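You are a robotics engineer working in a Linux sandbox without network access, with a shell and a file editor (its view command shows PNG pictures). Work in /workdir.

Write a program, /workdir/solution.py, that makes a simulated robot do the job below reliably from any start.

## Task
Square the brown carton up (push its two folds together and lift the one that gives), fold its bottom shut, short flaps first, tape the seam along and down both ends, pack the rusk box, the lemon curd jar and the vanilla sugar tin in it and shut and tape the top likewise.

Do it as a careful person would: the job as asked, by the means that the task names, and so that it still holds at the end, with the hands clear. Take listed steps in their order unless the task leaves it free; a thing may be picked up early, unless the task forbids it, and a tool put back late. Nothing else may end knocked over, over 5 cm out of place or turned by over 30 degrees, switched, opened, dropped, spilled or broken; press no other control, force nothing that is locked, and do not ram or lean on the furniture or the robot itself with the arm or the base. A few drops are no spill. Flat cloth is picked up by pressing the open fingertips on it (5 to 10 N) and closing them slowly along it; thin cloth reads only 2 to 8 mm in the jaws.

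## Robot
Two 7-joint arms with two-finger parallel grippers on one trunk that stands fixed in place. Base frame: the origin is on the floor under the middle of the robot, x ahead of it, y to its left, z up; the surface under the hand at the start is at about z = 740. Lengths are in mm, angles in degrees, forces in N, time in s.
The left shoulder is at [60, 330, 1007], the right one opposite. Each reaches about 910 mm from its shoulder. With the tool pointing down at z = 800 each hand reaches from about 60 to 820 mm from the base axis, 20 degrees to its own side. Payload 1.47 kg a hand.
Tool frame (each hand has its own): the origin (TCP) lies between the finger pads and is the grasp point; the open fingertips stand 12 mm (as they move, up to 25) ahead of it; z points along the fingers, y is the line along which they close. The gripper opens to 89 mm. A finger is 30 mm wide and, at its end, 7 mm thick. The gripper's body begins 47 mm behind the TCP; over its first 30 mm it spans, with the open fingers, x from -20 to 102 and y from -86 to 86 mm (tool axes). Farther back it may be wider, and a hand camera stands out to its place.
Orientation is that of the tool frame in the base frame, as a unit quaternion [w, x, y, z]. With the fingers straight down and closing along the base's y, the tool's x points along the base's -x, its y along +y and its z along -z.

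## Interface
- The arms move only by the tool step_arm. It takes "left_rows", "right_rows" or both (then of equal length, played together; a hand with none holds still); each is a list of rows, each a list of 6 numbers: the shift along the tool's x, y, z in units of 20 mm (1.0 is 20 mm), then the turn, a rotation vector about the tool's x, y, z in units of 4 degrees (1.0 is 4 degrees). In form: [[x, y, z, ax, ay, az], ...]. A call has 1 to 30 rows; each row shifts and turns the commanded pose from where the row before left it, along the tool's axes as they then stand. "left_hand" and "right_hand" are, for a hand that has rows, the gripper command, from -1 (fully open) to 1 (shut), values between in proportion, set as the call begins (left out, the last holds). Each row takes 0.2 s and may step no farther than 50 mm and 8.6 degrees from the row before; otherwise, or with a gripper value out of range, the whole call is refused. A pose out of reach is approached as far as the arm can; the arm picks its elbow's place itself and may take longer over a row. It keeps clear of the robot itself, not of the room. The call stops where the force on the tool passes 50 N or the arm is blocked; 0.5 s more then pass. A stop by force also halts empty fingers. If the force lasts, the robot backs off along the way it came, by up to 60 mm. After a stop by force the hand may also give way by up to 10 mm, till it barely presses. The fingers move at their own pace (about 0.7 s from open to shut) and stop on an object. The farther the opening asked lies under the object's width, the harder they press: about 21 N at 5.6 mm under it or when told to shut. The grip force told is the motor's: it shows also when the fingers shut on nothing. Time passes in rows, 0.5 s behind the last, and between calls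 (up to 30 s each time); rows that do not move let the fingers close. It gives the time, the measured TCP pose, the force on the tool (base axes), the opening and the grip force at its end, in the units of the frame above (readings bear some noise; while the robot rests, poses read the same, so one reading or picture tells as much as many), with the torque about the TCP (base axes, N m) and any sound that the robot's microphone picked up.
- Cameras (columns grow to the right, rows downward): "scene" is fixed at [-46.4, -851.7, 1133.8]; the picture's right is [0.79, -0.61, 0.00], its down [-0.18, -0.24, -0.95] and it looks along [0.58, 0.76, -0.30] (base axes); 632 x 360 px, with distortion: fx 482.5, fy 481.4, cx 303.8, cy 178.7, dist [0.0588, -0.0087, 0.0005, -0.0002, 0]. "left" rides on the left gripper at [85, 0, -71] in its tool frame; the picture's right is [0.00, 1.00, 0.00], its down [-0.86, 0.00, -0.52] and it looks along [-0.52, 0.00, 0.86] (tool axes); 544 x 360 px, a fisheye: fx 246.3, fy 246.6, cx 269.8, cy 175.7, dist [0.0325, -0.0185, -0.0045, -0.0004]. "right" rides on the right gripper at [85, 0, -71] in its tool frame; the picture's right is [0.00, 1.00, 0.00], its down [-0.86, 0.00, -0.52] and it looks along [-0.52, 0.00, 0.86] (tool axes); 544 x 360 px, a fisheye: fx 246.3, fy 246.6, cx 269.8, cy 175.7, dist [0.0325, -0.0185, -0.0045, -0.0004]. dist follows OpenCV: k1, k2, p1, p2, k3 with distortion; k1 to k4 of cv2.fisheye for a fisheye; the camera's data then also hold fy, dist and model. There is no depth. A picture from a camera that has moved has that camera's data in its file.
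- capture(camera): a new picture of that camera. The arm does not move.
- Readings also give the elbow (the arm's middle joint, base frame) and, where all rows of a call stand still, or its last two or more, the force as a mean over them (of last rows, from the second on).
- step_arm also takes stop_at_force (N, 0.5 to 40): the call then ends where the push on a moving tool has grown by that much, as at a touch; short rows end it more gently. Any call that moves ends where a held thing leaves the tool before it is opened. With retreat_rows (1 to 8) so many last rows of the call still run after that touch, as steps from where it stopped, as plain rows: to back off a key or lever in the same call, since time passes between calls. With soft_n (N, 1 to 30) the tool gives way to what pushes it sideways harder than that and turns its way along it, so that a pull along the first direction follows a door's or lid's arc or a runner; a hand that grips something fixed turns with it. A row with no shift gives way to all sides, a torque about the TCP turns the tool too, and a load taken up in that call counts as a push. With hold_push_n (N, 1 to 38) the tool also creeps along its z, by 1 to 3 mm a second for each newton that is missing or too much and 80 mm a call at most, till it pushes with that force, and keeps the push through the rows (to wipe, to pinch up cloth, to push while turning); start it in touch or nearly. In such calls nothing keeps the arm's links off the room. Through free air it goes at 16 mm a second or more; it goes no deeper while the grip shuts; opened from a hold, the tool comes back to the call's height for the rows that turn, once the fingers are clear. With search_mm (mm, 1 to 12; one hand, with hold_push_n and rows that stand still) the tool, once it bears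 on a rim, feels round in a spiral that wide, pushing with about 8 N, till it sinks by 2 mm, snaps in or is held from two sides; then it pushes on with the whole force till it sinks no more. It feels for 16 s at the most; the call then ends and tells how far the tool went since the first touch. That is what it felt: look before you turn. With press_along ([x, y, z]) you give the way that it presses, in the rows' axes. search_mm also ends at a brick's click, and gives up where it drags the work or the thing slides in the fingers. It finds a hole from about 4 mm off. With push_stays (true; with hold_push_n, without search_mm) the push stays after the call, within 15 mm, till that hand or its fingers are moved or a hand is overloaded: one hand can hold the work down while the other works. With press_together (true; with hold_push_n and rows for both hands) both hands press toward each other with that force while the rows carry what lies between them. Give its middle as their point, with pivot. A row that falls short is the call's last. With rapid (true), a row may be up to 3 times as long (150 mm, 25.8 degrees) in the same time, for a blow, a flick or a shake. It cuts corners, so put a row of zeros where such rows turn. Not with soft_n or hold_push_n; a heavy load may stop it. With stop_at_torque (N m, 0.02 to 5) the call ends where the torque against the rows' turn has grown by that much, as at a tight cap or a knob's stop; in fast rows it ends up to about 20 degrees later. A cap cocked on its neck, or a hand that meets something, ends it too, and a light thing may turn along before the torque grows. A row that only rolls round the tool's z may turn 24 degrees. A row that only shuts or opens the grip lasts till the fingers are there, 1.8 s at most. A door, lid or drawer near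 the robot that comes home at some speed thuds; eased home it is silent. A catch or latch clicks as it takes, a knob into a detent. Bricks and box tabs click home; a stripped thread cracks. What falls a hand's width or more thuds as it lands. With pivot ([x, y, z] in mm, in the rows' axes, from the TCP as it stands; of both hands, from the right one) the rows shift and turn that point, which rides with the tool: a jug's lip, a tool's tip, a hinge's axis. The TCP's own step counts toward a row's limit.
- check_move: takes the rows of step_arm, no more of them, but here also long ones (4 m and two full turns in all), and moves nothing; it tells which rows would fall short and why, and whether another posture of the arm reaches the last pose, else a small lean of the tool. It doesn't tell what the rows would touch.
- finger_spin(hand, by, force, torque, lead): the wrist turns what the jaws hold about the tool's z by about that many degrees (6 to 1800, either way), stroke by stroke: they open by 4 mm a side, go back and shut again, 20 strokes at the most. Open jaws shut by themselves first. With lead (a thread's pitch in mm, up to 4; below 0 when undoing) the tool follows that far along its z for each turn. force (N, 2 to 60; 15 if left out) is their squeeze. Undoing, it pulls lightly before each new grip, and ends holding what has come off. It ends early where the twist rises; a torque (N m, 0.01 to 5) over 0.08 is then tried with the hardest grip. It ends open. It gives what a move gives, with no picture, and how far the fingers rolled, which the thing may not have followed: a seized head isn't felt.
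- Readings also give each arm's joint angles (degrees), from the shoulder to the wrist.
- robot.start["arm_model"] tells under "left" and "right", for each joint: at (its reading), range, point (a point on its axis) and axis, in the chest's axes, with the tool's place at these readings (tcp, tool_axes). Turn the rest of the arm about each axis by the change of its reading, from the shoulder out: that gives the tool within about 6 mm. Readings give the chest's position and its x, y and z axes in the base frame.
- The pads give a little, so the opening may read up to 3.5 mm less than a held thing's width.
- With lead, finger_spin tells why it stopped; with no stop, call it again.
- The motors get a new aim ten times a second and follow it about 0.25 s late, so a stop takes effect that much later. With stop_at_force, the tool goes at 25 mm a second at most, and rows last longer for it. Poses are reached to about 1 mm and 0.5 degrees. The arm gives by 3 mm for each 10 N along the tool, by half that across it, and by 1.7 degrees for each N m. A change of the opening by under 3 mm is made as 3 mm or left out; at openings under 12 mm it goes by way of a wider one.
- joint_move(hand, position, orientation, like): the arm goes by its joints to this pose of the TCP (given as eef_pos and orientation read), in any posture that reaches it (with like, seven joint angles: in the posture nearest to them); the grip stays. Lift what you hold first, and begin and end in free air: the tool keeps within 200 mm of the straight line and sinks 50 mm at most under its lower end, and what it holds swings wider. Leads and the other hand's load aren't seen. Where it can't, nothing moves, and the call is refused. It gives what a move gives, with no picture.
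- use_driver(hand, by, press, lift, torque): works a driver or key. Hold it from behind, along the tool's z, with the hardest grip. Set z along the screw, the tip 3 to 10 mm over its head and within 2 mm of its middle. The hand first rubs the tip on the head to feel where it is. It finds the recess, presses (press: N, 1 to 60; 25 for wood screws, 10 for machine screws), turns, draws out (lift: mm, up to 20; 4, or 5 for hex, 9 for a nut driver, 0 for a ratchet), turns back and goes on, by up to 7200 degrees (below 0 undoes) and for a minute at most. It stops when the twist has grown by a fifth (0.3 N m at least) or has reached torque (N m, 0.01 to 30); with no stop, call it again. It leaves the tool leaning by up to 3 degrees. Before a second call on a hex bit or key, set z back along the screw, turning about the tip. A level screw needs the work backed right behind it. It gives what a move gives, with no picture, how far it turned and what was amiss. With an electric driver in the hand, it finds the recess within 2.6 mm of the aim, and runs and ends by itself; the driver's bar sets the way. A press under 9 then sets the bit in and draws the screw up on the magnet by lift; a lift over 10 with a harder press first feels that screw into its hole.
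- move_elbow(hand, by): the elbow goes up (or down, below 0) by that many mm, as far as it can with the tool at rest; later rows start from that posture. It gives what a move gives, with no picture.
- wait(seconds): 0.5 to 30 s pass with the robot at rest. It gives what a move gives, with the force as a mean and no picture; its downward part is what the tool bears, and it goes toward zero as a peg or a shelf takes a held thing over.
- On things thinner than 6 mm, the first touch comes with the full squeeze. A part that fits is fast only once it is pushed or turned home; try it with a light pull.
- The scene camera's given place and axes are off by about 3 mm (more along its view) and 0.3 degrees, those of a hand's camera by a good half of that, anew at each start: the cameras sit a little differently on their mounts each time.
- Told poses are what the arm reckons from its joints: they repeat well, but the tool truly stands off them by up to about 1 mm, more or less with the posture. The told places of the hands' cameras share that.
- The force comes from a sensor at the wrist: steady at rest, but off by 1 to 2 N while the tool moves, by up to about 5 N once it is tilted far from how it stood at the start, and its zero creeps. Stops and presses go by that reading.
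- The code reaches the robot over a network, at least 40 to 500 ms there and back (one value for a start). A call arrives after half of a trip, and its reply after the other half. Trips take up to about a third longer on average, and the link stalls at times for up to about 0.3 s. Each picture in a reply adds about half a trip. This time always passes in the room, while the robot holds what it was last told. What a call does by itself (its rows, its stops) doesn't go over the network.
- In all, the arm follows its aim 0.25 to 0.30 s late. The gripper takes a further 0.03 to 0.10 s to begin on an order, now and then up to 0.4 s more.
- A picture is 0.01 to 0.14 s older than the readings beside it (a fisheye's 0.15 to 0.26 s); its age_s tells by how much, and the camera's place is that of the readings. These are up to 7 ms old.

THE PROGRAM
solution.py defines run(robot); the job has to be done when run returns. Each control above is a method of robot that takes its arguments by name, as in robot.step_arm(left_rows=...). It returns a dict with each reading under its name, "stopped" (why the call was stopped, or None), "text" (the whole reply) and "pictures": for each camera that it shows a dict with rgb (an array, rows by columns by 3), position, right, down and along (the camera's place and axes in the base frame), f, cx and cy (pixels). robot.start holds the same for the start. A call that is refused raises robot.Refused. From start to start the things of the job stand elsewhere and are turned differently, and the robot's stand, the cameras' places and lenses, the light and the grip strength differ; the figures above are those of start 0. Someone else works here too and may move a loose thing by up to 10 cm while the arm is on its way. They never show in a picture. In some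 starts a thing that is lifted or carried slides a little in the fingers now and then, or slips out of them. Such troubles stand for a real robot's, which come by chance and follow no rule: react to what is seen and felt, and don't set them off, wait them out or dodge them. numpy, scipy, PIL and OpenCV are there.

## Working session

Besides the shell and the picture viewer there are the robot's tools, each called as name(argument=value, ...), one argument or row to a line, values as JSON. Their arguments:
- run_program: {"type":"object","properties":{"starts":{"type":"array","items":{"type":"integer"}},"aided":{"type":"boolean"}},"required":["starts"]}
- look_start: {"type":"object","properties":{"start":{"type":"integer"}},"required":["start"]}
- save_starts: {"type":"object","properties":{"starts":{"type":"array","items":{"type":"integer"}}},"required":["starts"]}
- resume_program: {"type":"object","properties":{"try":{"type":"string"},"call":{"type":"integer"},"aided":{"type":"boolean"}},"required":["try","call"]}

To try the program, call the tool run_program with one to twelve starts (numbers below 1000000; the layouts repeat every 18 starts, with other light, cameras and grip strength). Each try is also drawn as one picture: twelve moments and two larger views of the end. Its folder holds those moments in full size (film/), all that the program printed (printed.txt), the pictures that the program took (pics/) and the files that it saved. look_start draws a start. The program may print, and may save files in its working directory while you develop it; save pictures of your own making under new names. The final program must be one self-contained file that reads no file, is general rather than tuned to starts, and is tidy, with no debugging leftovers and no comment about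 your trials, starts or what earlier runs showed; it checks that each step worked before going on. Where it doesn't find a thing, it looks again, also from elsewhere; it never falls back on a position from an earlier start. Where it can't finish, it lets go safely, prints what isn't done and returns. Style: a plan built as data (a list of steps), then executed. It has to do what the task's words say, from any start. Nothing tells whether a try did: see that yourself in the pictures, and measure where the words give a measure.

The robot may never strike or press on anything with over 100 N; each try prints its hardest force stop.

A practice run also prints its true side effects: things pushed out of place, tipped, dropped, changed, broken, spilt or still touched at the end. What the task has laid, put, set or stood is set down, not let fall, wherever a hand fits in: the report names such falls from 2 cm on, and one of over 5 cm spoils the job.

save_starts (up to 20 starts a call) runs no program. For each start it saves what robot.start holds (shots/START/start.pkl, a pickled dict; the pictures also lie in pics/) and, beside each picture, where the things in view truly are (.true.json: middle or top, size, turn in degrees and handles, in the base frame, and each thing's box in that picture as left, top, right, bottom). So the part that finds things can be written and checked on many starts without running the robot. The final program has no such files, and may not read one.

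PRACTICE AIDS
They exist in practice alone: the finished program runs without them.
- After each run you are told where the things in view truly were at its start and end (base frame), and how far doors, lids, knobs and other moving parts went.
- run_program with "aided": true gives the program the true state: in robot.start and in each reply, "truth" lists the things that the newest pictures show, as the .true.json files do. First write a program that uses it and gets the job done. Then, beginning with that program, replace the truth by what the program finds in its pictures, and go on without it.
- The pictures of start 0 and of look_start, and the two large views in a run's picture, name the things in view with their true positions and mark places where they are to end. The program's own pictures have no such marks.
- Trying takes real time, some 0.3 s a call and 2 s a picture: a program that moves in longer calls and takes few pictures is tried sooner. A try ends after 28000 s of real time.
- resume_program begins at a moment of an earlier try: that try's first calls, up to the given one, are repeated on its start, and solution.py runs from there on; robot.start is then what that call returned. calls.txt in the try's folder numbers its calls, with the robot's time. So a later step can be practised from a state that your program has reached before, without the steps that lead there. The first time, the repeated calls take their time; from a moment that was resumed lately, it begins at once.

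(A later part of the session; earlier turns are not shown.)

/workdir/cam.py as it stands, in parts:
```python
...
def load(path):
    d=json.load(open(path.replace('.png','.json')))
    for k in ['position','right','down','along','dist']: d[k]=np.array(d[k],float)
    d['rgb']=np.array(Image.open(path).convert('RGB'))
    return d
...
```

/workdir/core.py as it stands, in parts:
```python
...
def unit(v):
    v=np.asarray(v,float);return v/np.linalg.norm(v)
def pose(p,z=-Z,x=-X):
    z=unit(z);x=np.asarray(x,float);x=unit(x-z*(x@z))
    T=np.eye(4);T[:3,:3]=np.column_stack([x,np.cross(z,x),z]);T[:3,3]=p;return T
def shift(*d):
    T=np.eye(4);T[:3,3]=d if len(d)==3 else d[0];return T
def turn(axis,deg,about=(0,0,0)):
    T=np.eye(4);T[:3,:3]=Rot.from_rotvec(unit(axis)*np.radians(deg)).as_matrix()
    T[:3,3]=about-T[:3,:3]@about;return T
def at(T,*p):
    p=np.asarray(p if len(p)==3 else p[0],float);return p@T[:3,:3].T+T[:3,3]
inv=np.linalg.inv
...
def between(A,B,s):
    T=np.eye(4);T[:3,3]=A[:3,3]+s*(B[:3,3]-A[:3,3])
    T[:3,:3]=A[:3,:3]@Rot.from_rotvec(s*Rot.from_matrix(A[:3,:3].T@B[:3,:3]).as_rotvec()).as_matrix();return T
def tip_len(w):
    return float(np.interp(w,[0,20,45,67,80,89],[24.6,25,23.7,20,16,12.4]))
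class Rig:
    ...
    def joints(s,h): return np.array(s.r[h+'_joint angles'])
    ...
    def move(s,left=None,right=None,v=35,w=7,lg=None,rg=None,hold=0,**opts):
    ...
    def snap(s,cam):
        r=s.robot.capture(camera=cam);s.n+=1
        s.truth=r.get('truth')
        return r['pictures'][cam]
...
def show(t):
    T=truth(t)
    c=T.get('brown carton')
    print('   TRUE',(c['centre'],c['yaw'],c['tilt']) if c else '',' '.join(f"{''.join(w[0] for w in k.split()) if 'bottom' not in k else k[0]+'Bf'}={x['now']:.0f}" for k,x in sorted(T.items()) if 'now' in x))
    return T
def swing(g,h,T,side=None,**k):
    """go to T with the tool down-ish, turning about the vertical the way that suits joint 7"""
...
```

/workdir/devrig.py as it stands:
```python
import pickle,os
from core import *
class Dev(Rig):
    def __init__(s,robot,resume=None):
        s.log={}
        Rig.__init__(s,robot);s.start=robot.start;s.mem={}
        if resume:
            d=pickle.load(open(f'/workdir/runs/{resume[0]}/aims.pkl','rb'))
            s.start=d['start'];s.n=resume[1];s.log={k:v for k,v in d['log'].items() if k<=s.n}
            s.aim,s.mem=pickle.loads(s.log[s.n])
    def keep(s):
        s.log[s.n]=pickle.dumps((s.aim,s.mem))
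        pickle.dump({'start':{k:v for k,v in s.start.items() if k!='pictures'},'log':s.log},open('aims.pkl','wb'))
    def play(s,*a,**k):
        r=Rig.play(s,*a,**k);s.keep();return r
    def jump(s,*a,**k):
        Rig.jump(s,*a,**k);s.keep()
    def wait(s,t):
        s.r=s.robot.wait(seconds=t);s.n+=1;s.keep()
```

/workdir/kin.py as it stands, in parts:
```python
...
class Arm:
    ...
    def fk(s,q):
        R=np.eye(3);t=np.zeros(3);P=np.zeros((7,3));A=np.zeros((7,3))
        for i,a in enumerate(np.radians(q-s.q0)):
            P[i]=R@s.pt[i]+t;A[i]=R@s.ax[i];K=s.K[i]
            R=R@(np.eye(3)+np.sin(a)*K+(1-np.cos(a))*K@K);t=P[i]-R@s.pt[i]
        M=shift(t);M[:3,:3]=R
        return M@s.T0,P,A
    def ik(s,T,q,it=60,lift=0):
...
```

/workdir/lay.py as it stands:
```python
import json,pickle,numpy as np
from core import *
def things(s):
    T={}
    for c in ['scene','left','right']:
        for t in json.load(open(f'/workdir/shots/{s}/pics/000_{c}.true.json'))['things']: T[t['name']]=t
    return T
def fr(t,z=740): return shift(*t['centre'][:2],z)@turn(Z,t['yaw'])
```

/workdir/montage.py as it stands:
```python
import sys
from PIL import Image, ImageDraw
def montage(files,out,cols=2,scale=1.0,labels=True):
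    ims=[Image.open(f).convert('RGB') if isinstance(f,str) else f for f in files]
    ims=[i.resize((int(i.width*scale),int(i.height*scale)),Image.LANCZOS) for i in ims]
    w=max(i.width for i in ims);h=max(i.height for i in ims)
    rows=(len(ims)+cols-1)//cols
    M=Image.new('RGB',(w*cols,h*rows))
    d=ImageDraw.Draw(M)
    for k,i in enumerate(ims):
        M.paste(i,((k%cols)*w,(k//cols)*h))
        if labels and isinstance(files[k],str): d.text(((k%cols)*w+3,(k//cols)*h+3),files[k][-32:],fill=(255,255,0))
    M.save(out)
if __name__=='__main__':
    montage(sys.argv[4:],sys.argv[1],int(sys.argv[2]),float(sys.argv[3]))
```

resume_program(
  try="015_start3",
  call=17,
  aided=true,
)

```text
start 3: the program ran to its end; ended at 84 s after 26 calls; force stops 0; side effects: tape gun is still touched; picture: runs/020_start3/film.png
truly, at the start (base frame, mm): brown carton middle [421.0, -54.0, 742.0], turned -94.0 degrees; rusk box middle [457.0, 310.0, 770.0], turned -50.0 degrees; brown carton inside top [376.0, -51.0, 818.0], turned -94.0 degrees; lemon curd jar middle [379.0, 264.0, 772.0], turned -53.0 degrees; vanilla sugar tin middle [319.0, 193.0, 770.0], turned -53.0 degrees; brown carton back wall middle [411.0, -204.0, 751.0], turned to 178.0 degrees (shut 90.0, open 0.0); brown carton back top flap middle [499.0, -209.0, 751.0], turned to 0.0 degrees (shut 90.0, open 0.0); brown carton front top flap middle [509.0, -60.0, 742.0], turned to 0.0 degrees (shut 90.0, open 0.0); brown carton left wall middle [423.0, -19.0, 748.0], turned to 2.0 degrees (shut 90.0, open 0.0); brown carton left top flap middle [508.0, -25.0, 748.0], turned to 0.0 degrees (shut 90.0, open 0.0); brown carton back bottom flap middle [322.0, -198.0, 751.0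], turned to 0.0 degrees (shut 90.0, open 0.0); gift board middle [385.0, 256.0, 745.0], turned -53.0 degrees; brown carton front bottom flap middle [332.0, -48.0, 742.0], turned to 0.0 degrees (shut 90.0, open 0.0); brown carton left bottom flap middle [338.0, -13.0, 748.0], turned to 0.0 degrees (shut 90.0, open 0.0); red tape gun middle [416.0, -454.0, 769.0], turned 15.0 degrees; carton leaflet middle [736.0, 146.0, 873.0], turned -97.0 degrees
truly, at the end (base frame, mm): brown carton middle [420.0, -54.0, 742.0], turned -94.0 degrees; brown carton inside top [376.0, -51.0, 818.0], turned -94.0 degrees; lemon curd jar middle [379.0, 264.0, 772.0], turned -53.0 degrees; vanilla sugar tin middle [319.0, 193.0, 770.0], turned -53.0 degrees; red tape gun middle [303.0, -20.0, 912.0], turned -3.0 degrees; brown carton left wall middle [423.0, -19.0, 748.0], turned to 2.0 degrees (shut 90.0, open 0.0); brown carton left bottom flap middle [338.0, -13.0, 748.0], turned to 0.0 degrees (shut 90.0, open 0.0); brown carton left top flap middle [508.0, -25.0, 748.0], turned to 0.0 degrees (shut 90.0, open 0.0); gift board middle [385.0, 256.0, 745.0], turned -53.0 degrees; brown carton front bottom flap middle [332.0, -48.0, 742.0], turned to 0.0 degrees (shut 90.0, open 0.0); brown carton front top flap middle [509.0, -60.0, 742.0], turned to 0.0 degrees (shut 90.0, open 0.0); brown carton back bottom flap middle [322.0, -198.0, 751.0], turned to 0.0 degrees (shut 90.0, open 0.0); carton leaflet middle [736.0, 146.0, 873.0], turned -97.0 degrees; brown carton back wall middle [411.0, -204.0, 751.0], turned to 178.0 degrees (shut 90.0, open 0.0); brown carton back top flap middle [499.0, -209.0, 751.0], turned to 0.0 degrees (shut 90.0, open 0.0)
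truly, parts that move: brown carton back wall turns from 90 (shut) to 0 (open) degrees: 178 at the start, 178 to 178 on the way, 178 at the end; brown carton back top flap turns from 90 (shut) to 0 (open) degrees: 0 at the start, 0 to 0 on the way, 0 at the end; brown carton front top flap turns from 90 (shut) to 0 (open) degrees: 0 at the start, 0 to 0 on the way, 0 at the end; brown carton left wall turns from 90 (shut) to 0 (open) degrees: 2 at the start, 2 to 2 on the way, 2 at the end; brown carton left top flap turns from 90 (shut) to 0 (open) degrees: 0 at the start, 0 to 0 on the way, 0 at the end; brown carton back bottom flap turns from 90 (shut) to 0 (open) degrees: 0 at the start, 0 to 0 on the way, 0 at the end; brown carton front bottom flap turns from 90 (shut) to 0 (open) degrees: 0 at the start, 0 to 0 on the way, 0 at the end; brown carton left bottom flap turns from 90 (shut) to 0 (open) degrees: 0 at the start, 0 to 0 on the way, 0 at the end
0.2, -0.1] w88.9  
#19 t45.4  l:[429.9, 249.9, 998.3] F[-0.6, -0.1, -0.2] w88.9  
#20 t48.0  l:[429.9, 91.1, 847.8] F[-0.3, 0.4, -0.1] w88.9  
[ -2.2   1.8  24.8 141.8  58.5  37.5  64.1] [ 19.3  24.3 -45.2  89.6  64.7  84.6  43.9]
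#21 t52.9  r:[438.0, -17.5, 999.7] F[0.3, -0.1, -4.8] w22.0  
#22 t54.0  r:[438.8, -17.8, 975.2] F[-0.2, -0.7, -4.8] w22.0  
#23 t56.8  r:[438.4, -18.3, 961.0] F[0.0, -0.4, -2.8] w22.0 stopped in row 10 (right hand): the force on the tool changed by as mu 
762.1510238638546
#24 t58.8  r:[438.7, -16.2, 960.6] F[-0.7, 0.4, 7.3] w22.0  
     [ 0.09  0.15 -0.04] [('red tape gun', [466.0, -18.0, 910.0], -8.0), ('brown carton back wall', [411.0, -204.0, 751.0], None)] [442.9 -15.9 761.8]
#26 t60.2  r:[435.3, -17.0, 960.5] F[1.2, 0.8, 6.4] w22.0  
    435 [ 0.15 -0.08  0.05] [('red tape gun', [463.0, -19.0, 911.0], -8.0), ('brown carton back wall', [411.0, -204.0, 751.0], None)] [441.2 -16.4 761.7]
#28 t62.1  r:[425.5, -17.0, 960.1] F[1.2, -0.8, 5.8] w22.0  
    425 [ 0.08 -0.06  0.02] [('red tape gun', [453.0, -19.0, 910.0], -11.0), ('brown carton back wall', [411.0, -204.0, 751.0], None)] [430.3 -16.8 761.3]
#30 t64.2  r:[409.9, -17.1, 960.2] F[1.3, 0.1, 5.4] w22.0  
    410 [ 0.11 -0.09  0.03] [('red tape gun', [437.0, -19.0, 910.0], -11.0), ('brown carton back wall', [411.0, -204.0, 751.0], None)] [414.9 -16.3 761.4]
#32 t67.3  r:[379.1, -16.3, 960.1] F[1.2, 0.4, 5.4] w22.0  
    380 [ 0.13 -0.09  0.03] [('red tape gun', [407.0, -18.0, 910.0], -11.0), ('brown carton back wall', [411.0, -204.0, 751.0], None)] [383.9 -15.6 761.3]
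#34 t70.3  r:[366.8, -17.3, 981.2] F[0.3, -0.5, -5.0] w22.0  
    lift [0.13 0.18 0.03] [('red tape gun', [393.0, -20.0, 931.0], -14.0), ('brown carton back wall', [411.0, -204.0, 751.0], None)] [369.1 -18.2 782.3]
#36 t73.1  r:[310.0, -17.6, 932.3] F[0.1, -0.3, -5.0] w22.0  
#37 t76.2  r:[309.4, -17.0, 909.8] F[-0.4, -0.1, 1.1] w22.0  
    50 [ 0.04 -0.43  0.09] [('red tape gun', [363.0, -20.0, 890.0], -3.0), ('brown carton back wall', [411.0, -204.0, 751.0], None)] [441.3 -18.5 760.9]
#39 t80.1  r:[270.0, -17.5, 910.0] F[0.6, 0.0, -0.4] w22.0  
    50 [-0.02 -0.34  0.06] [('red tape gun', [323.0, -20.0, 890.0], -3.0), ('brown carton back wall', [411.0, -204.0, 751.0], None)] [401.4 -19.5 760.7]
#41 t83.3  r:[249.7, -17.6, 934.2] F[-0.2, -0.2, -5.0] w22.0  
    50 [ 0.08  0.23 -0.02] [('red tape gun', [303.0, -20.0, 912.0], -3.0), ('brown carton back wall', [411.0, -204.0, 751.0], None)] [378.4 -18.7 782.5]
```

```bash
cd /workdir; python montage.py tmp/m.png 3 1.0 $(ls runs/020_start3/pics/0[2-9]*png | head -12)
```

```text
(no output)
```

View /workdir/tmp/m.png

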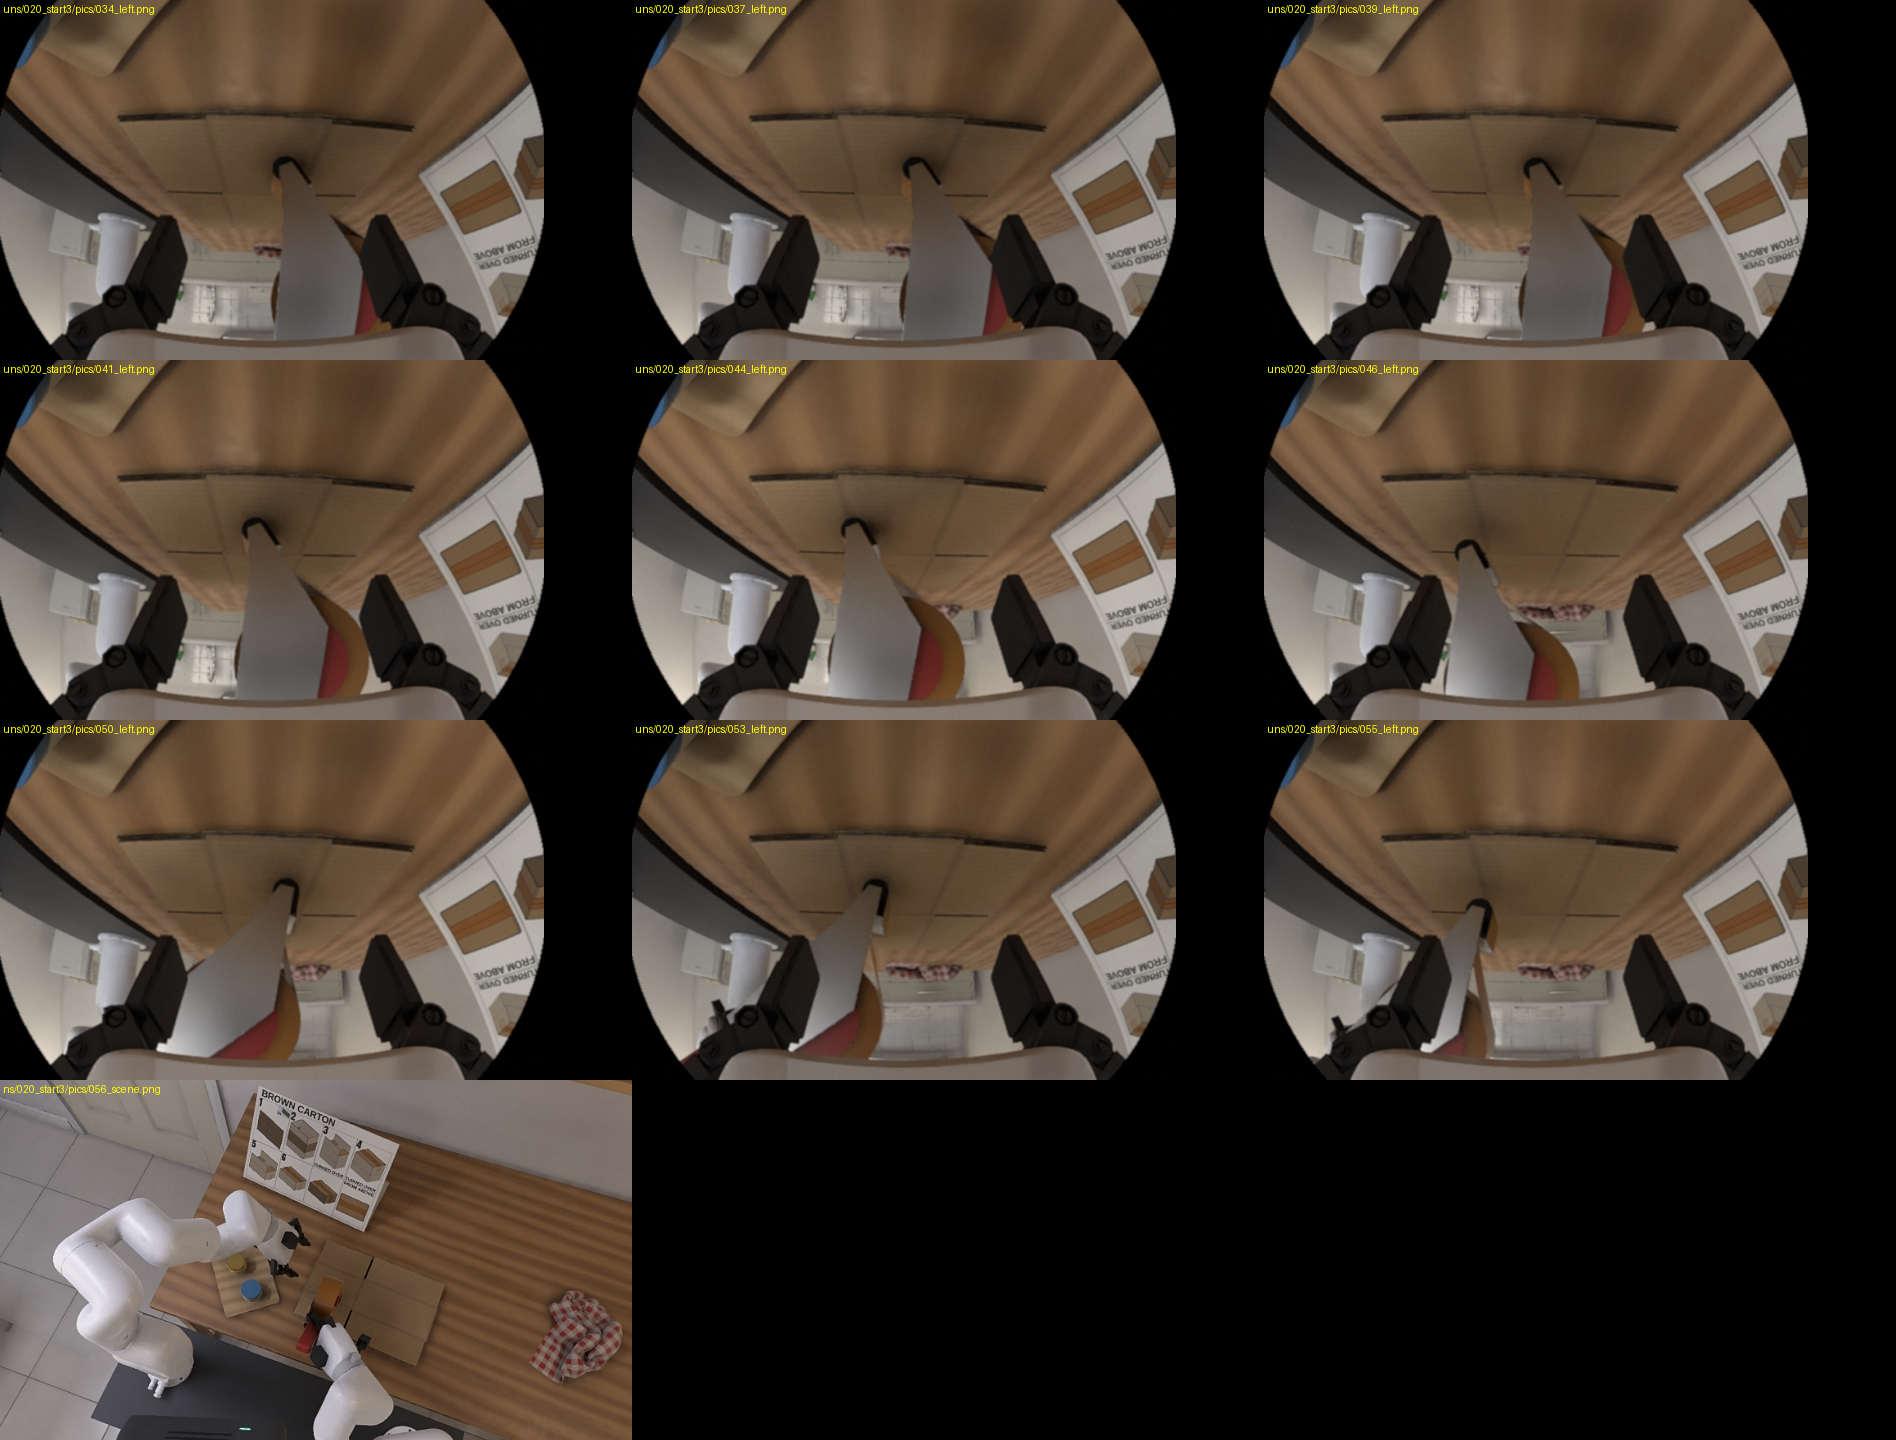

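```bash
cd /workdir
python - <<'E'
from lay import *
from PIL import Image,ImageDraw
from montage import montage
ims=[]
for s in range(18):
    T=things(s);im=Image.new('RGB',(420,330),'white');d=ImageDraw.Draw(im)
    P=lambda p:((520-p[1])*0.3,(1080-p[0])*0.3)
    for x in range(0,1100,100): d.line([P((x,520)),P((x,-900))],fill=(225,225,225));d.text(P((x+15,520)),str(x),fill='gray')
    for y in range(-900,600,100): d.line([P((0,y)),P((1080,y))],fill=(225,225,225) if y else (150,150,150))
    def box(F,u0,u1,v0,v1,c): d.polygon([P(at(F,u,v,0)) for u,v in((u0,v0),(u1,v0),(u1,v1),(u0,v1))],outline=c)
    o=f'{s}'
    for k,t in T.items():
        if k=='brown carton': box(fr(t),-110,260,-125,125,'brown');o+=f" C{t['centre'][:2]} {t['yaw']}"
        elif k in('gift board','rusk box','lemon curd jar','vanilla sugar tin','red tape gun','carton leaflet'):
            a,b=t['size'][:2];box(fr(t),-a/2,a/2,-b/2,b/2,{'red tape gun':'red','carton leaflet':'blue'}.get(k,'green'))
        elif 'napkin' in k:
            c=P(t['centre']);d.ellipse([c[0]-25,c[1]-25,c[0]+25,c[1]+25],outline='magenta')
        elif 'carton' not in k: o+=' '+k
    for y in(330,-330): c=P((60,y));d.ellipse([c[0]-18,c[1]-18,c[0]+18,c[1]+18],outline='black')
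    d.text((30,2),o,fill='black');ims.append(im)
montage(ims,'tmp/m.png',4)
E
```

```text
(no output)
```

View /workdir/tmp/m.png

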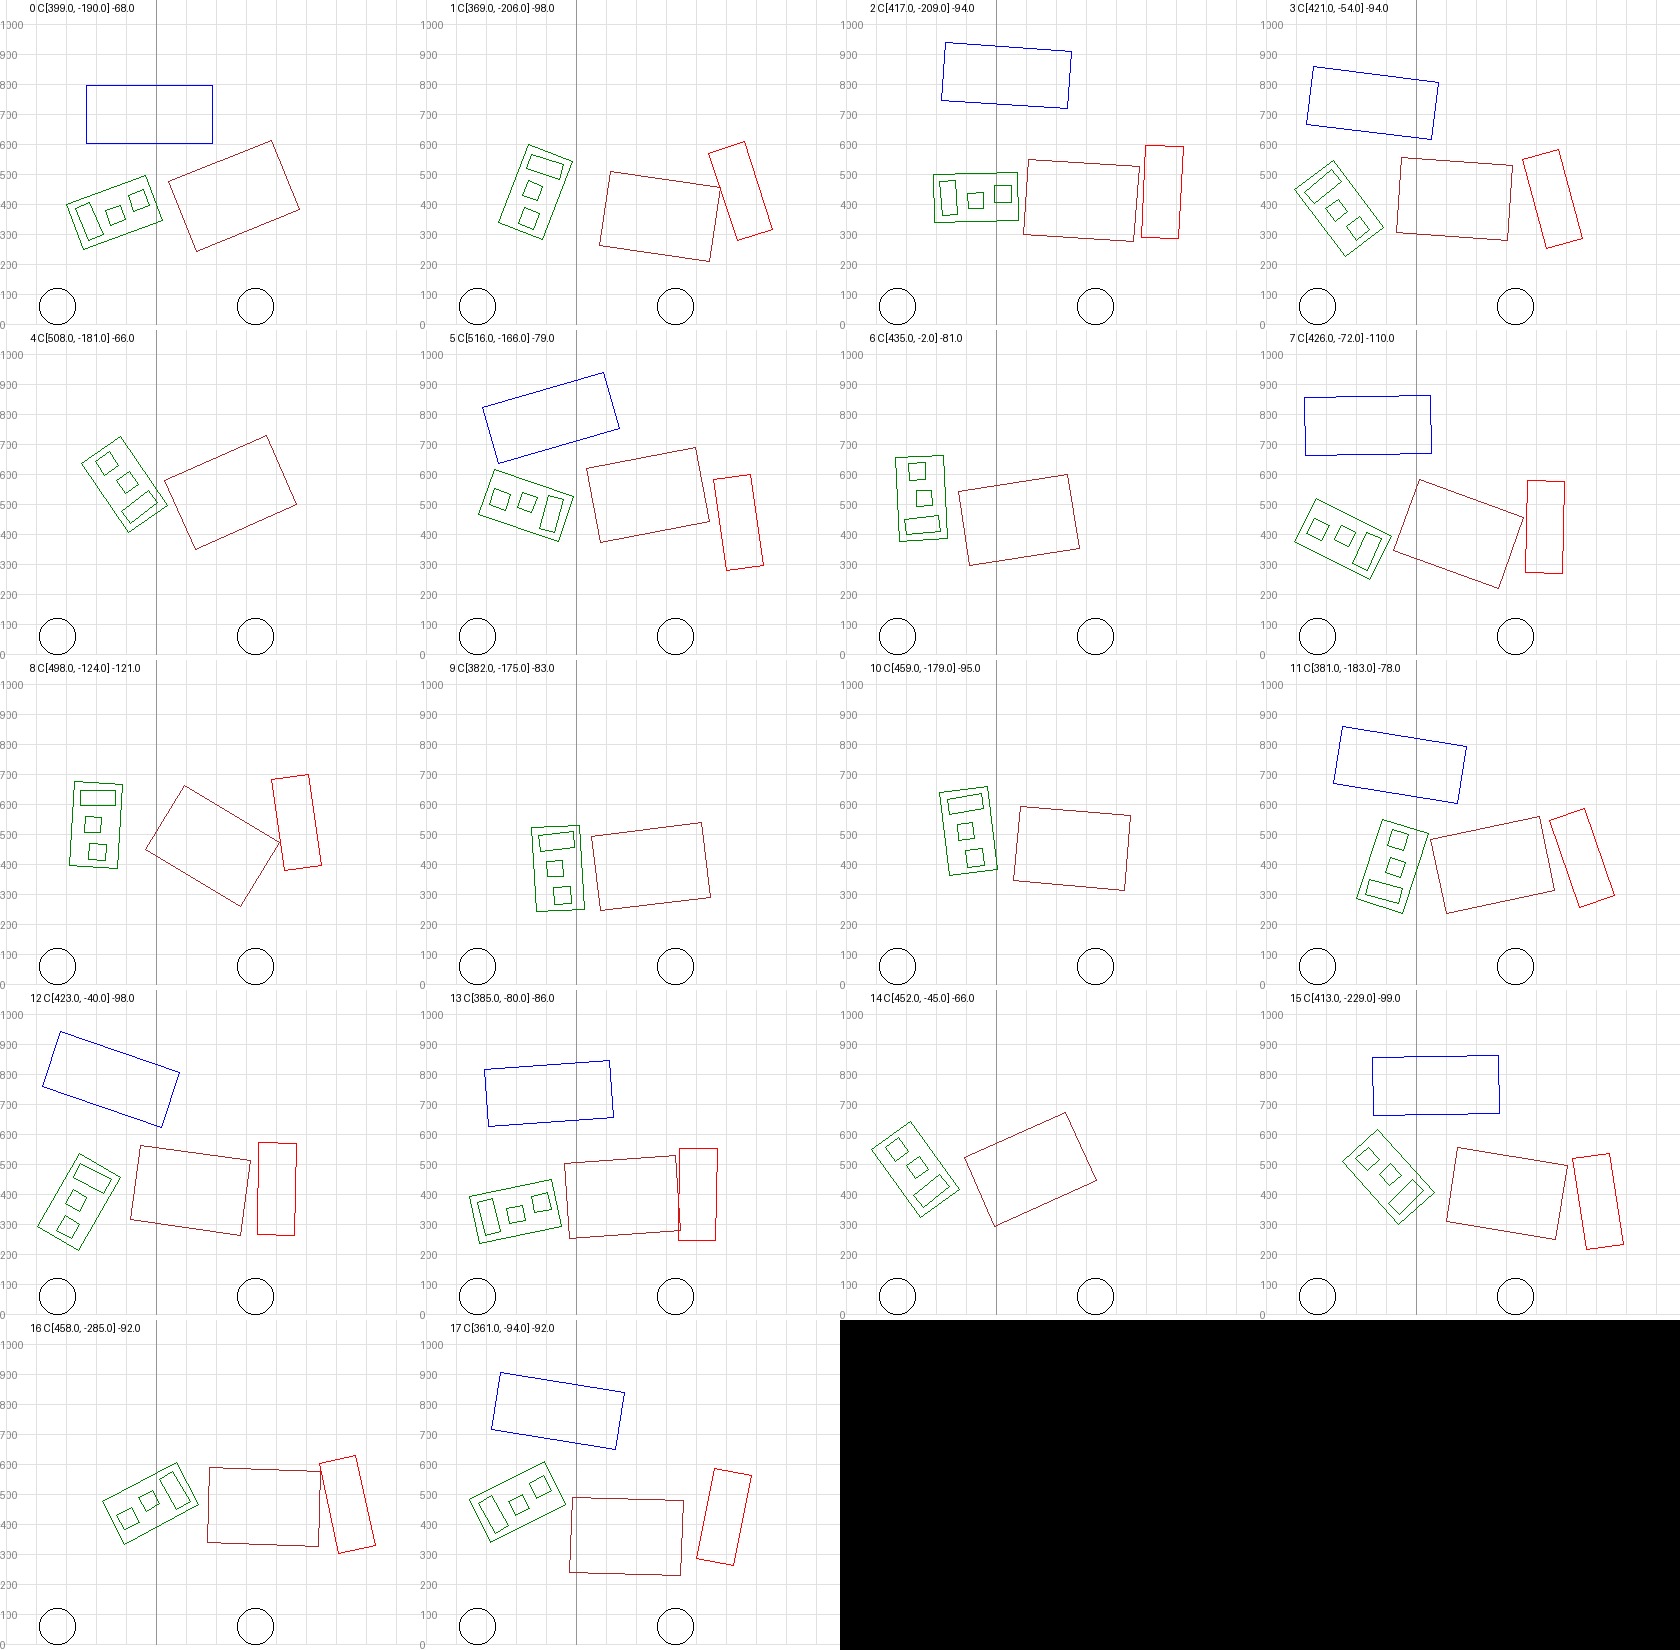

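```bash
cd /workdir; cat > tmp/reach.py <<'E'
import sys;sys.path.insert(0,'/workdir')
from kin import *
import pickle
st=pickle.load(open('/workdir/shots/3/start.pkl','rb'))
A=Arm(st,'right');print(A.lim.T)
a=np.radians(47);H=pose([-196,33,-1],[np.sin(a),0,-np.cos(a)],X)
def gun(p,d,phi):
    d=unit(d);a=np.radians(phi);x=-(Z*np.cos(a)+d*np.sin(a))
    return pose(p,np.cross(Z,d),x)@H
q0=np.array([17.9,18.8,-52.,101.4,49.,96.5,46.3])
for ang in (90,120,150,180,200):
  d=np.array([np.cos(np.radians(ang)),np.sin(np.radians(ang)),0])
  for cx,cy in ((430,-100),(430,-230),(500,-100),(500,-230)):
    o=f'{ang} {cx},{cy}: '
    for zt in (919,848):
      q=q0.copy()
      for s,dz,phi in ((-125,-50,0),(-125,12,0),(0,12,20),(125,12,45),(125,-50,55)):
        T=gun(np.array([cx,cy,zt+dz])+s*d,d,phi);q,e=A.ik(T,q,100,0.3)
        W=A.fk(q)[1][5];
        o+=f"{np.linalg.norm(W-[60,-330,1007]):.0f}/{q[3]:.0f}{'!' if e[0]>1 else ''} "
      o+='| '
    print(o,q.round())
E
python tmp/reach.py
```

```text
[[-175. -116. -175.   -3. -175.  -95. -175.]
 [ 175.  118.  175.  181.  175.  178.  175.]]
90 430,-100: 251/158 300/148 422/122 605/65 621/56 | 204/167 245/160 386/130 587/74 614/60 |  [ -81. -109.   50.   60.   61.  103.  173.]
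90 430,-230: 246/159 295/150 337/141 491/105 502/102 | 200/168 239/161 291/150 470/111 495/104 |  [ -55. -109.   75.  104.   47.   78.  173.]
90 500,-100: 298/149 340/140 451/115 625/54 641/41 | 259/157 292/150 418/123 607/64 634/48 |  [ -94. -106.   43.   48.   68.  102.  173.]
90 500,-230: 293/150 336/141 373/133 516/98 526/95 | 259/157 288/151 332/142 496/104 520/97 |  [ -66. -106.   76.   97.   47.   73.  173.]
120 430,-100: 319/145 358/137 335/141 445/117 450/116 | 290/151 315/146 289/151 422/122 443/117 |  [-27. -99.  85. 117.  43.  58. 173.]
120 430,-230: 343/140 381/132 280/153 329/143 323/144 | 311/146 339/141 223/164 298/149 315/146 |  [ -8. -93.  90. 146.  40.  46. 173.]
120 500,-100: 376/133 409/125 369/134 452/115 454/115 | 353/138 372/133 327/143 430/120 448/116 |  [-36. -93.  88. 116.  40.  47. 173.]
120 500,-230: 394/129 428/121 318/145 338/141 328/143 | 369/134 391/129 269/155 308/147 321/144 |  [-21. -83.  92. 144.  36.  31. 173.]
150 430,-100: 421/122 453/115 302/148 270/155 246/159 | 396/128 418/123 252/158 232/162 236/161 |  [ 18. -77.  90. 161.  34.  22. 173.]
150 430,-230: 439/118 471/110 288/151 190/170 144/179! | 412/125 435/119 234/162 144/179! 144/179! |  [ 65. -95.  94. 179.  42.  51. 173.]
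150 500,-100: 485/107 511/99 345/139 270/155 236/161 | 463/112 481/108 305/148 232/162 226/163 |  [  3. -65.  89. 163.  25.   3. 173.]
150 500,-230: 499/103 527/95 332/142 191/170 144/179! | 475/109 495/104 288/151 144/179! 144/179! |  [ 47. -79.  81. 179.  32.  21. 172.]
180 430,-100: 520/97 547/88 343/140 156/177 144/179! | 496/104 516/98 298/149 144/179! 144/179! |  [173. -95. 141. 179.  59. 150. 173.]
180 430,-230: 525/95 553/86 355/137 272/154 180/172 | 498/103 520/97 306/147 204/167 144/179! |  [-130.  -94.    3.  179.    6.  154.  -61.]
180 500,-100: 579/77 604/66 392/129 161/176 144/179! | 557/85 576/78 354/137 144/179! 198/169! |  [173.  48. 151. 169. 173. -58. 173.]
180 500,-230: 583/75 608/64 399/127 219/165 168/174 | 560/84 579/77 358/137 152/178 144/179! |  [-129. -114.   30.  179.   39.  176.  -55.]
200 430,-100: 573/79 599/68 392/129 233/162 168/174 | 549/88 569/81 349/138 167/175 144/179! |  [-107. -110.   26.  179.   36.  170.  -53.]
200 430,-230: 566/82 593/71 410/125 299/149 231/162 | 540/90 562/83 366/135 243/160 190/170 |  [-84. -41.   2. 170.  28. 111. -42.]
200 500,-100: 632/49 648/17! 635/-1! 635/-1! 635/-1! | 611/63 629/52 406/126 176/173 144/179! |  [ -50. -114.   10.  179.   75.  122.   20.]
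200 500,-230: 626/54 649/26 459/113 304/148 234/162 | 603/66 622/56 419/123 255/158 200/168 |  [-65. -35.   2. 168.  43. 100. -32.]
```

```bash
cd /workdir; tail -8 runs/013_start3/calls.txt | cut -c1-150; tail -5 runs/013_start3/printed.txt
cat > solution.py <<'E'
import sys,time; sys.path.insert(0,'/workdir')
from devrig import *
def run(robot):
    g=Dev(robot,('013_start3',37))
    def st(tag='',cam='scene'):
        g.snap(cam);print(tag,end='');return show(g.truth)
    c=st()['brown carton']
    B=shift(*c['centre'][:2],740+78.3)@turn(Z,c['yaw'])
    W=70;tl=tip_len(W);b=np.radians(25)
    def side(sg,d,roll):
        T=pose([0,0,0],[-sg*np.cos(b),0,-np.sin(b)],Z)
        T[:3,3]=np.array([sg*(113.3+d),0,0])-T[:3,:3]@[15,0,tl]
        return turn(X,roll)@T
    both=lambda B,d,roll=50:dict(left=B@side(-1,d,roll),right=B@side(1,d,roll))
    up=shift(0,0,150)
    g.move(left=swing(g,'left',pose(at(B,-220,0,200),-Z,B[:3,0])),right=swing(g,'right',pose(at(B,220,0,200),-Z,-B[:3,0])),lg=W,rg=W)
    g.move(**both(up@B,40));print(g.joints('left'),g.joints('right'))
    g.move(**both(B,25),v=25);st()
    g.move(**both(B,2),v=6)
    g.move(**both(B,-3),v=2,hold=2);st()
    B1=shift(0,0,85)@B
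    g.move(**both(B1,-3),v=10);st()
    B2=shift(440,-130,740+163)@turn(Z,-60)@turn(X,-90)
    P=[both(between(B1,B2,s),-3) for s in np.linspace(0,1,21)[1:]]
    g.move([p['left'] for p in P],[p['right'] for p in P],v=25);st();print(g.joints('left'),g.joints('right'))
    B3=shift(0,0,-38)@B2
    g.move(**both(B3,-3),v=5,hold=1)
    g.move(**both(B3,25),v=6);T=st()
    for k,v in T.items():
        if 'flap' in k or 'wall' in k: print(k,at(inv(shift(440,-130,740)@turn(Z,-60)),v['centre']).round(),v['size'])
    g.move(**both(shift(0,0,150)@B3,60));st()
E
```

```text
35 79.6 s step_arm
36 79.8 s capture
37 84.0 s step_arm
38 84.2 s capture
39 95.1 s wait
40 95.3 s capture
41 95.6 s capture
42 95.9 s capture
#32 t73.5  r:[419.0, -69.0, 877.4] F[0.5, 0.7, 1.6] w59.2 stopped in row 8 (right hand): the held thing left the tool; the comma 
#33 110 | l u-261.6 z300.1 F-0.1,-0.3 | r u59.2 z143.1 F-1.8,4.5 | (array([ 9., -3.,  2.]), -94.0, 0) ang [114.6, 65.4] 
#35 95 | l u-261.6 z300.1 F0.0,-0.1 | r u97.8 z153.6 F-0.8,6.6 | (array([10., -3.,  2.]), -94.0, 0) ang [99.4, 80.6] 
#37 free | l u-261.5 z300.1 F-0.2,-0.1 | r u110.5 z200.1 F0.3,0.3 | (array([10., -3.,  2.]), -94.0, 0) ang [88.9, 91.1] 
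#39 free | l u-261.5 z300.1 F-0.4,-0.2 | r u110.3 z200.1 F0.3,0.2 | (array([10., -3.,  2.]), -94.0, 0) ang [88.9, 91.1] 
```

resume_program(
  try="013_start3",
  call=37,
  aided=true,
)

```text
start 3: the program crashed; ended at 114 s after 15 calls; force stops 0; side effects: none; picture: runs/021_start3/film.png
truly, at the start (base frame, mm): brown carton middle [421.0, -54.0, 742.0], turned -94.0 degrees; rusk box middle [457.0, 310.0, 770.0], turned -50.0 degrees; brown carton inside top [376.0, -51.0, 818.0], turned -94.0 degrees; lemon curd jar middle [379.0, 264.0, 772.0], turned -53.0 degrees; vanilla sugar tin middle [319.0, 193.0, 770.0], turned -53.0 degrees; brown carton back wall middle [411.0, -204.0, 751.0], turned to 178.0 degrees (shut 90.0, open 0.0); brown carton back top flap middle [499.0, -209.0, 751.0], turned to 0.0 degrees (shut 90.0, open 0.0); brown carton front top flap middle [509.0, -60.0, 742.0], turned to 0.0 degrees (shut 90.0, open 0.0); brown carton left wall middle [423.0, -19.0, 748.0], turned to 2.0 degrees (shut 90.0, open 0.0); brown carton left top flap middle [508.0, -25.0, 748.0], turned to 0.0 degrees (shut 90.0, open 0.0); brown carton back bottom flap middle [322.0, -198.0, 751.0], turned to 0.0 degrees (shut 90.0, open 0.0); gift board middle [385.0, 256.0, 745.0], turned -53.0 degrees; brown carton front bottom flap middle [332.0, -48.0, 742.0], turned to 0.0 degrees (shut 90.0, open 0.0); brown carton left bottom flap middle [338.0, -13.0, 748.0], turned to 0.0 degrees (shut 90.0, open 0.0); red tape gun middle [416.0, -454.0, 769.0], turned 15.0 degrees; carton leaflet middle [736.0, 146.0, 873.0], turned -97.0 degrees
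truly, at the end (base frame, mm): brown carton middle [374.0, -169.0, 866.0], turned -60.0 degrees; rusk box middle [457.0, 310.0, 770.0], turned -50.0 degrees; brown carton inside top [440.0, -130.0, 911.0], turned -60.0 degrees; lemon curd jar middle [379.0, 264.0, 772.0], turned -53.0 degrees; vanilla sugar tin middle [319.0, 193.0, 770.0], turned -53.0 degrees; brown carton right wall middle [496.0, -227.0, 866.0], turned to 89.8 degrees (shut 90.0, open 0.0); brown carton left wall middle [385.0, -33.0, 866.0], turned to 89.8 degrees (shut 90.0, open 0.0); brown carton right top flap middle [496.0, -227.0, 782.0], turned to -0.0 degrees (shut 90.0, open 0.0); brown carton left top flap middle [385.0, -33.0, 782.0], turned to 0.0 degrees (shut 90.0, open 0.0); brown carton left bottom flap middle [385.0, -33.0, 951.0], turned to 0.0 degrees (shut 90.0, open 0.0); brown carton right bottom flap middle [496.0, -227.0, 951.0], turned to -0.0 degrees (shut 90.0, open 0.0); red tape gun middle [420.0, -412.0, 769.0], turned 10.0 degrees; brown carton back wall middle [507.0, -92.0, 866.0], turned to 90.2 degrees (shut 90.0, open 0.0); brown carton front top flap middle [374.0, -169.0, 778.0], turned to 0.1 degrees (shut 90.0, open 0.0); brown carton back top flap middle [506.0, -93.0, 778.0], turned to 1.4 degrees (shut 90.0, open 0.0); brown carton front bottom flap middle [374.0, -169.0, 955.0], turned to 0.2 degrees (shut 90.0, open 0.0)
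truly, parts that move: brown carton back wall turns from 90 (shut) to 0 (open) degrees: 178 at the start, 45 to 178 on the way, 90.2 at the end; brown carton back top flap turns from 90 (shut) to 0 (open) degrees: 0 at the start, 0 to 1.4 on the way, 1.4 at the end; brown carton front top flap turns from 90 (shut) to 0 (open) degrees: 0 at the start, 0 to 0.1 on the way, 0.1 at the end; brown carton left wall turns from 90 (shut) to 0 (open) degrees: 2 at the start, 2 to 135 on the way, 89.8 at the end; brown carton left top flap turns from 90 (shut) to 0 (open) degrees: 0 at the start, 0 to 0 on the way, 0 at the end; brown carton back bottom flap turns from 90 (shut) to 0 (open) degrees: 0 at the start, 0 to 0 on the way, 0 at the end; brown carton front bottom flap turns from 90 (shut) to 0 (open) degrees: 0 at the start, 0 to 0.2 on the way, 0.2 at the end; brown carton left bottom flap turns from 90 (shut) to 0 (open) degrees: 0 at the start, 0 to 0 on the way, 0 at the end
   TRUE ([417.0, -64.0, 742.0], -94.0, 0) bBf=0 btf=0 bw=91 fBf=0 ftf=0 lBf=0 ltf=0 lw=89 rBf=-0 rtf=-0 rw=89
#39 t90.7  l:[432.9, 156.8, 1017.9] F[-0.3, 0.3, -0.1] w70.0 r:[402.3, -282.7, 1018.2] F[-0.1, 0.3, 0.1] w70.0  
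#40 t95.2  l:[434.1, 113.4, 964.9] F[-0.3, 0.2, -0.3] w70.0 r:[409.1, -240.1, 964.1] F[0.0, -0.5, -1.2] w70.0  
[  88.8  -73.   -85.9  161.2    1.3    4.7 -136. ] [  53.9  -72.8  -80.8  166.3    7.1   25.6 -143.9]
#41 t97.5  l:[434.2, 97.2, 814.9] F[-0.9, 0.5, 0.1] w70.0 r:[410.7, -225.4, 813.7] F[-0.2, -0.5, -1.1] w70.0  
   TRUE ([417.0, -64.0, 742.0], -94.0, 0) btf=0 bw=91 fBf=0 ftf=0 lBf=0 ltf=0 lw=89 rBf=-0 rtf=-0 rw=89
#43 t99.3  l:[433.1, 74.3, 815.5] F[-0.7, 0.4, -0.2] w70.0 r:[411.9, -202.4, 814.4] F[0.0, -0.8, -1.2] w70.0  
#44 t101.1  l:[433.5, 71.9, 815.3] F[-0.6, 5.2, 0.4] w70.8 r:[413.6, -200.3, 814.3] F[-0.6, -4.6, 0.0] w70.8  
   TRUE ([418.0, -64.0, 742.0], -94.0, 0) bBf=0 btf=0 bw=90 fBf=0 ftf=0 lBf=0 ltf=0 lw=90 rBf=-0 rtf=-0 rw=90
#46 t104.0  l:[432.1, 71.9, 899.7] F[-0.3, 4.5, -1.2] w70.4 r:[412.9, -200.2, 898.9] F[0.1, -4.2, -1.7] w70.4  
   TRUE ([417.0, -63.0, 826.0], -94.0, 0) bBf=0 btf=0 bw=90 fBf=0 ftf=0 lBf=0 ltf=0 lw=90 rBf=-0 rtf=-0 rw=90
#48 t109.1  l:[370.1, -13.6, 899.5] F[-3.2, 4.8, -0.5] w70.4 r:[506.2, -250.5, 898.1] F[2.1, -4.9, -1.2] w70.8  
   TRUE ([373.0, -168.0, 906.0], -60.0, 92) bBf=0 btf=0 bw=91 fBf=0 ftf=0 lBf=0 ltf=0 lw=89 rBf=-0 rtf=-0 rw=89
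[126.1 -93.7 -86.6 159.1  42.3 -36.5 -84.3] [ 133.5  -66.1 -119.6   78.7    2.8  106.1  -77.4]
#50 t111.9  l:[370.2, -13.5, 861.1] F[-3.7, 4.5, 0.3] w70.4 r:[506.8, -249.8, 861.0] F[1.2, -4.5, 1.6] w71.3  
#51 t113.7  l:[357.9, 9.8, 860.8] F[-0.5, 0.4, -0.1] w70.0 r:[519.3, -272.6, 860.0] F[-0.3, -0.7, -0.8] w70.0  
   TRUE ([374.0, -169.0, 866.0], -60.0, 90) btf=1 bw=90 fBf=0 ftf=0 lBf=0 ltf=0 lw=90 rBf=-0 rtf=-0 rw=90
Traceback (most recent call last):
  File "solution.py", line 30, in run
    if 'flap' in k or 'wall' in k: print(k,at(inv(shift(440,-130,740)@turn(Z,-60)),v['centre']).round(),v['size'])
                                                                                                        ~^^^^^^^^
KeyError: 'size'
```

```bash
cd /workdir
python montage.py tmp/m.png 3 1.0 $(ls runs/021_start3/pics/0[3-9]*scene.png | tail -6)
```

```text
(no output)
```

View /workdir/tmp/m.png

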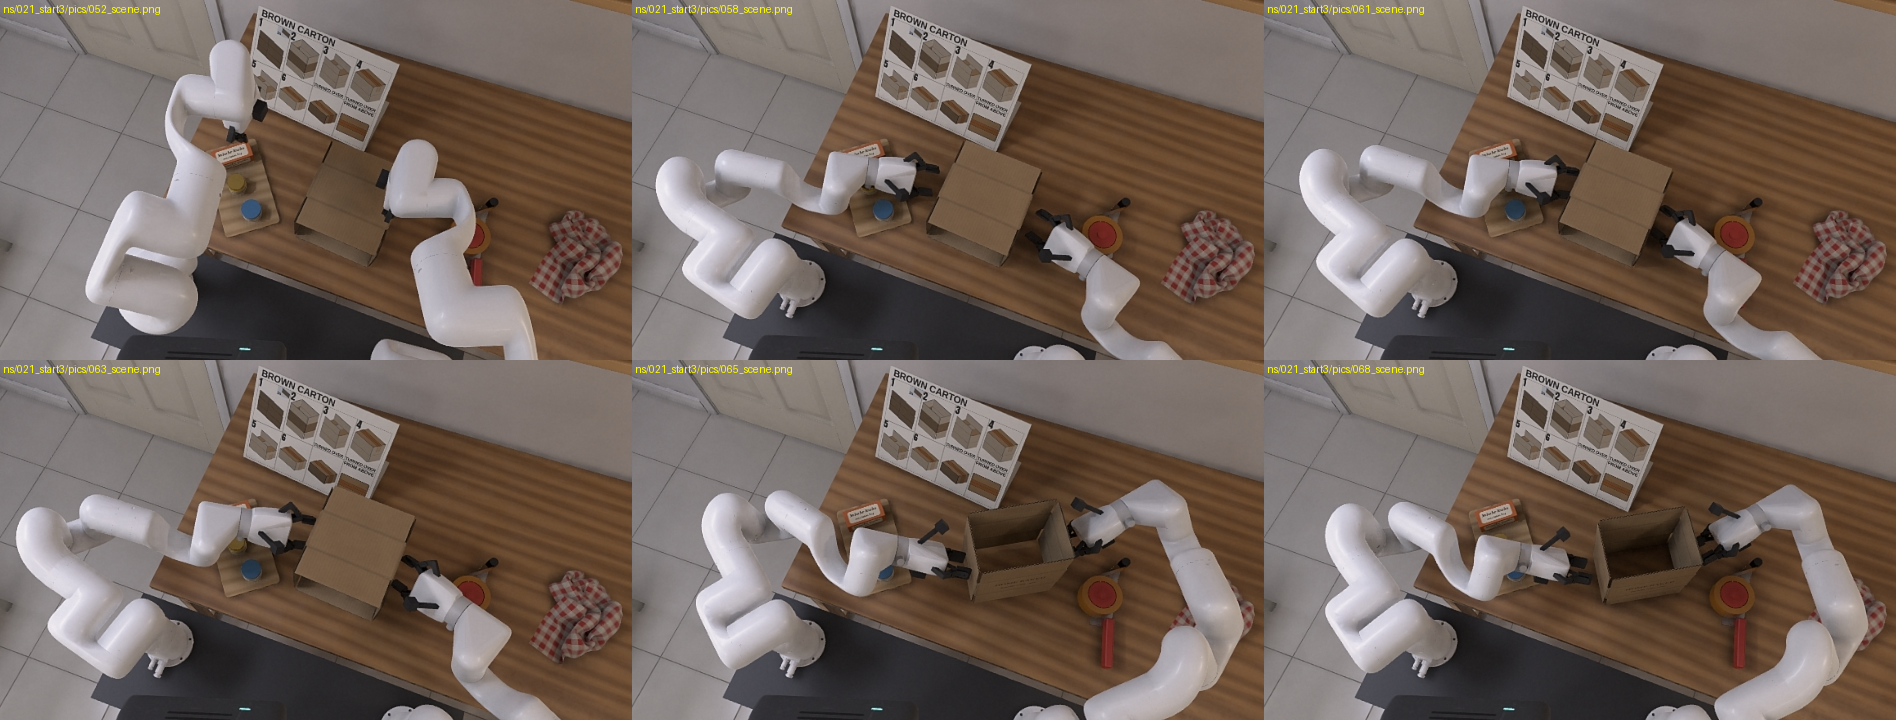

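```bash
cd /workdir; cat > solution.py <<'E'
import sys,time; sys.path.insert(0,'/workdir')
from devrig import *
def run(robot):
    g=Dev(robot,('021_start3',51))
    def st(tag='',cam='scene'):
        g.snap(cam);print(tag,end='');return show(g.truth)
    F=shift(440,-130,740+126)@turn(Z,-60);g.mem['F']=F
    u,v=F[:3,0],F[:3,1];tl=24.6
    g.move(left=shift(-40*u+170*Z)@g.aim['left'],right=shift(40*u+170*Z)@g.aim['right'],lg=0,rg=0)
    def fold(out,hinge,th,lean,r=52,off=0):
        out=np.array(out,float);a=np.radians(th);b=np.radians(lean)
        t=Z*np.cos(a)-out*np.sin(a);n=out*np.cos(a)+Z*np.sin(a)
        z=-Z*np.cos(b)-out*np.sin(b);T=pose([0,0,0],z,out)
        T[:3,3]=np.array(hinge)+r*t+n*(3.3+off+15*abs(T[:3,0]@n))-tl*z
        return F@T
    S=lambda sg,th,off=0:fold(sg*X,[sg*110,0,45],th,15,52,off)
    up=shift(0,0,70)
    g.move(left=swing(g,'left',up@S(-1,0,20)),right=swing(g,'right',up@S(1,0,20)));print(g.joints('left'),g.joints('right'))
    g.move(left=S(-1,0,8),right=S(1,0,8),v=15);st()
    a=0
    for b in (30,60,90,110,125,135,80):
        ts=np.linspace(a,b,int(abs(b-a)/7)+2)[1:];a=b
        g.move(left=[S(-1,t) for t in ts],right=[S(1,t) for t in ts],v=8,hold=1);st(b)
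    g.move(left=shift(-30*u+120*Z)@g.aim['left'],right=shift(30*u+120*Z)@g.aim['right'],v=15);st('free')
E
```

```text
(no output)
```

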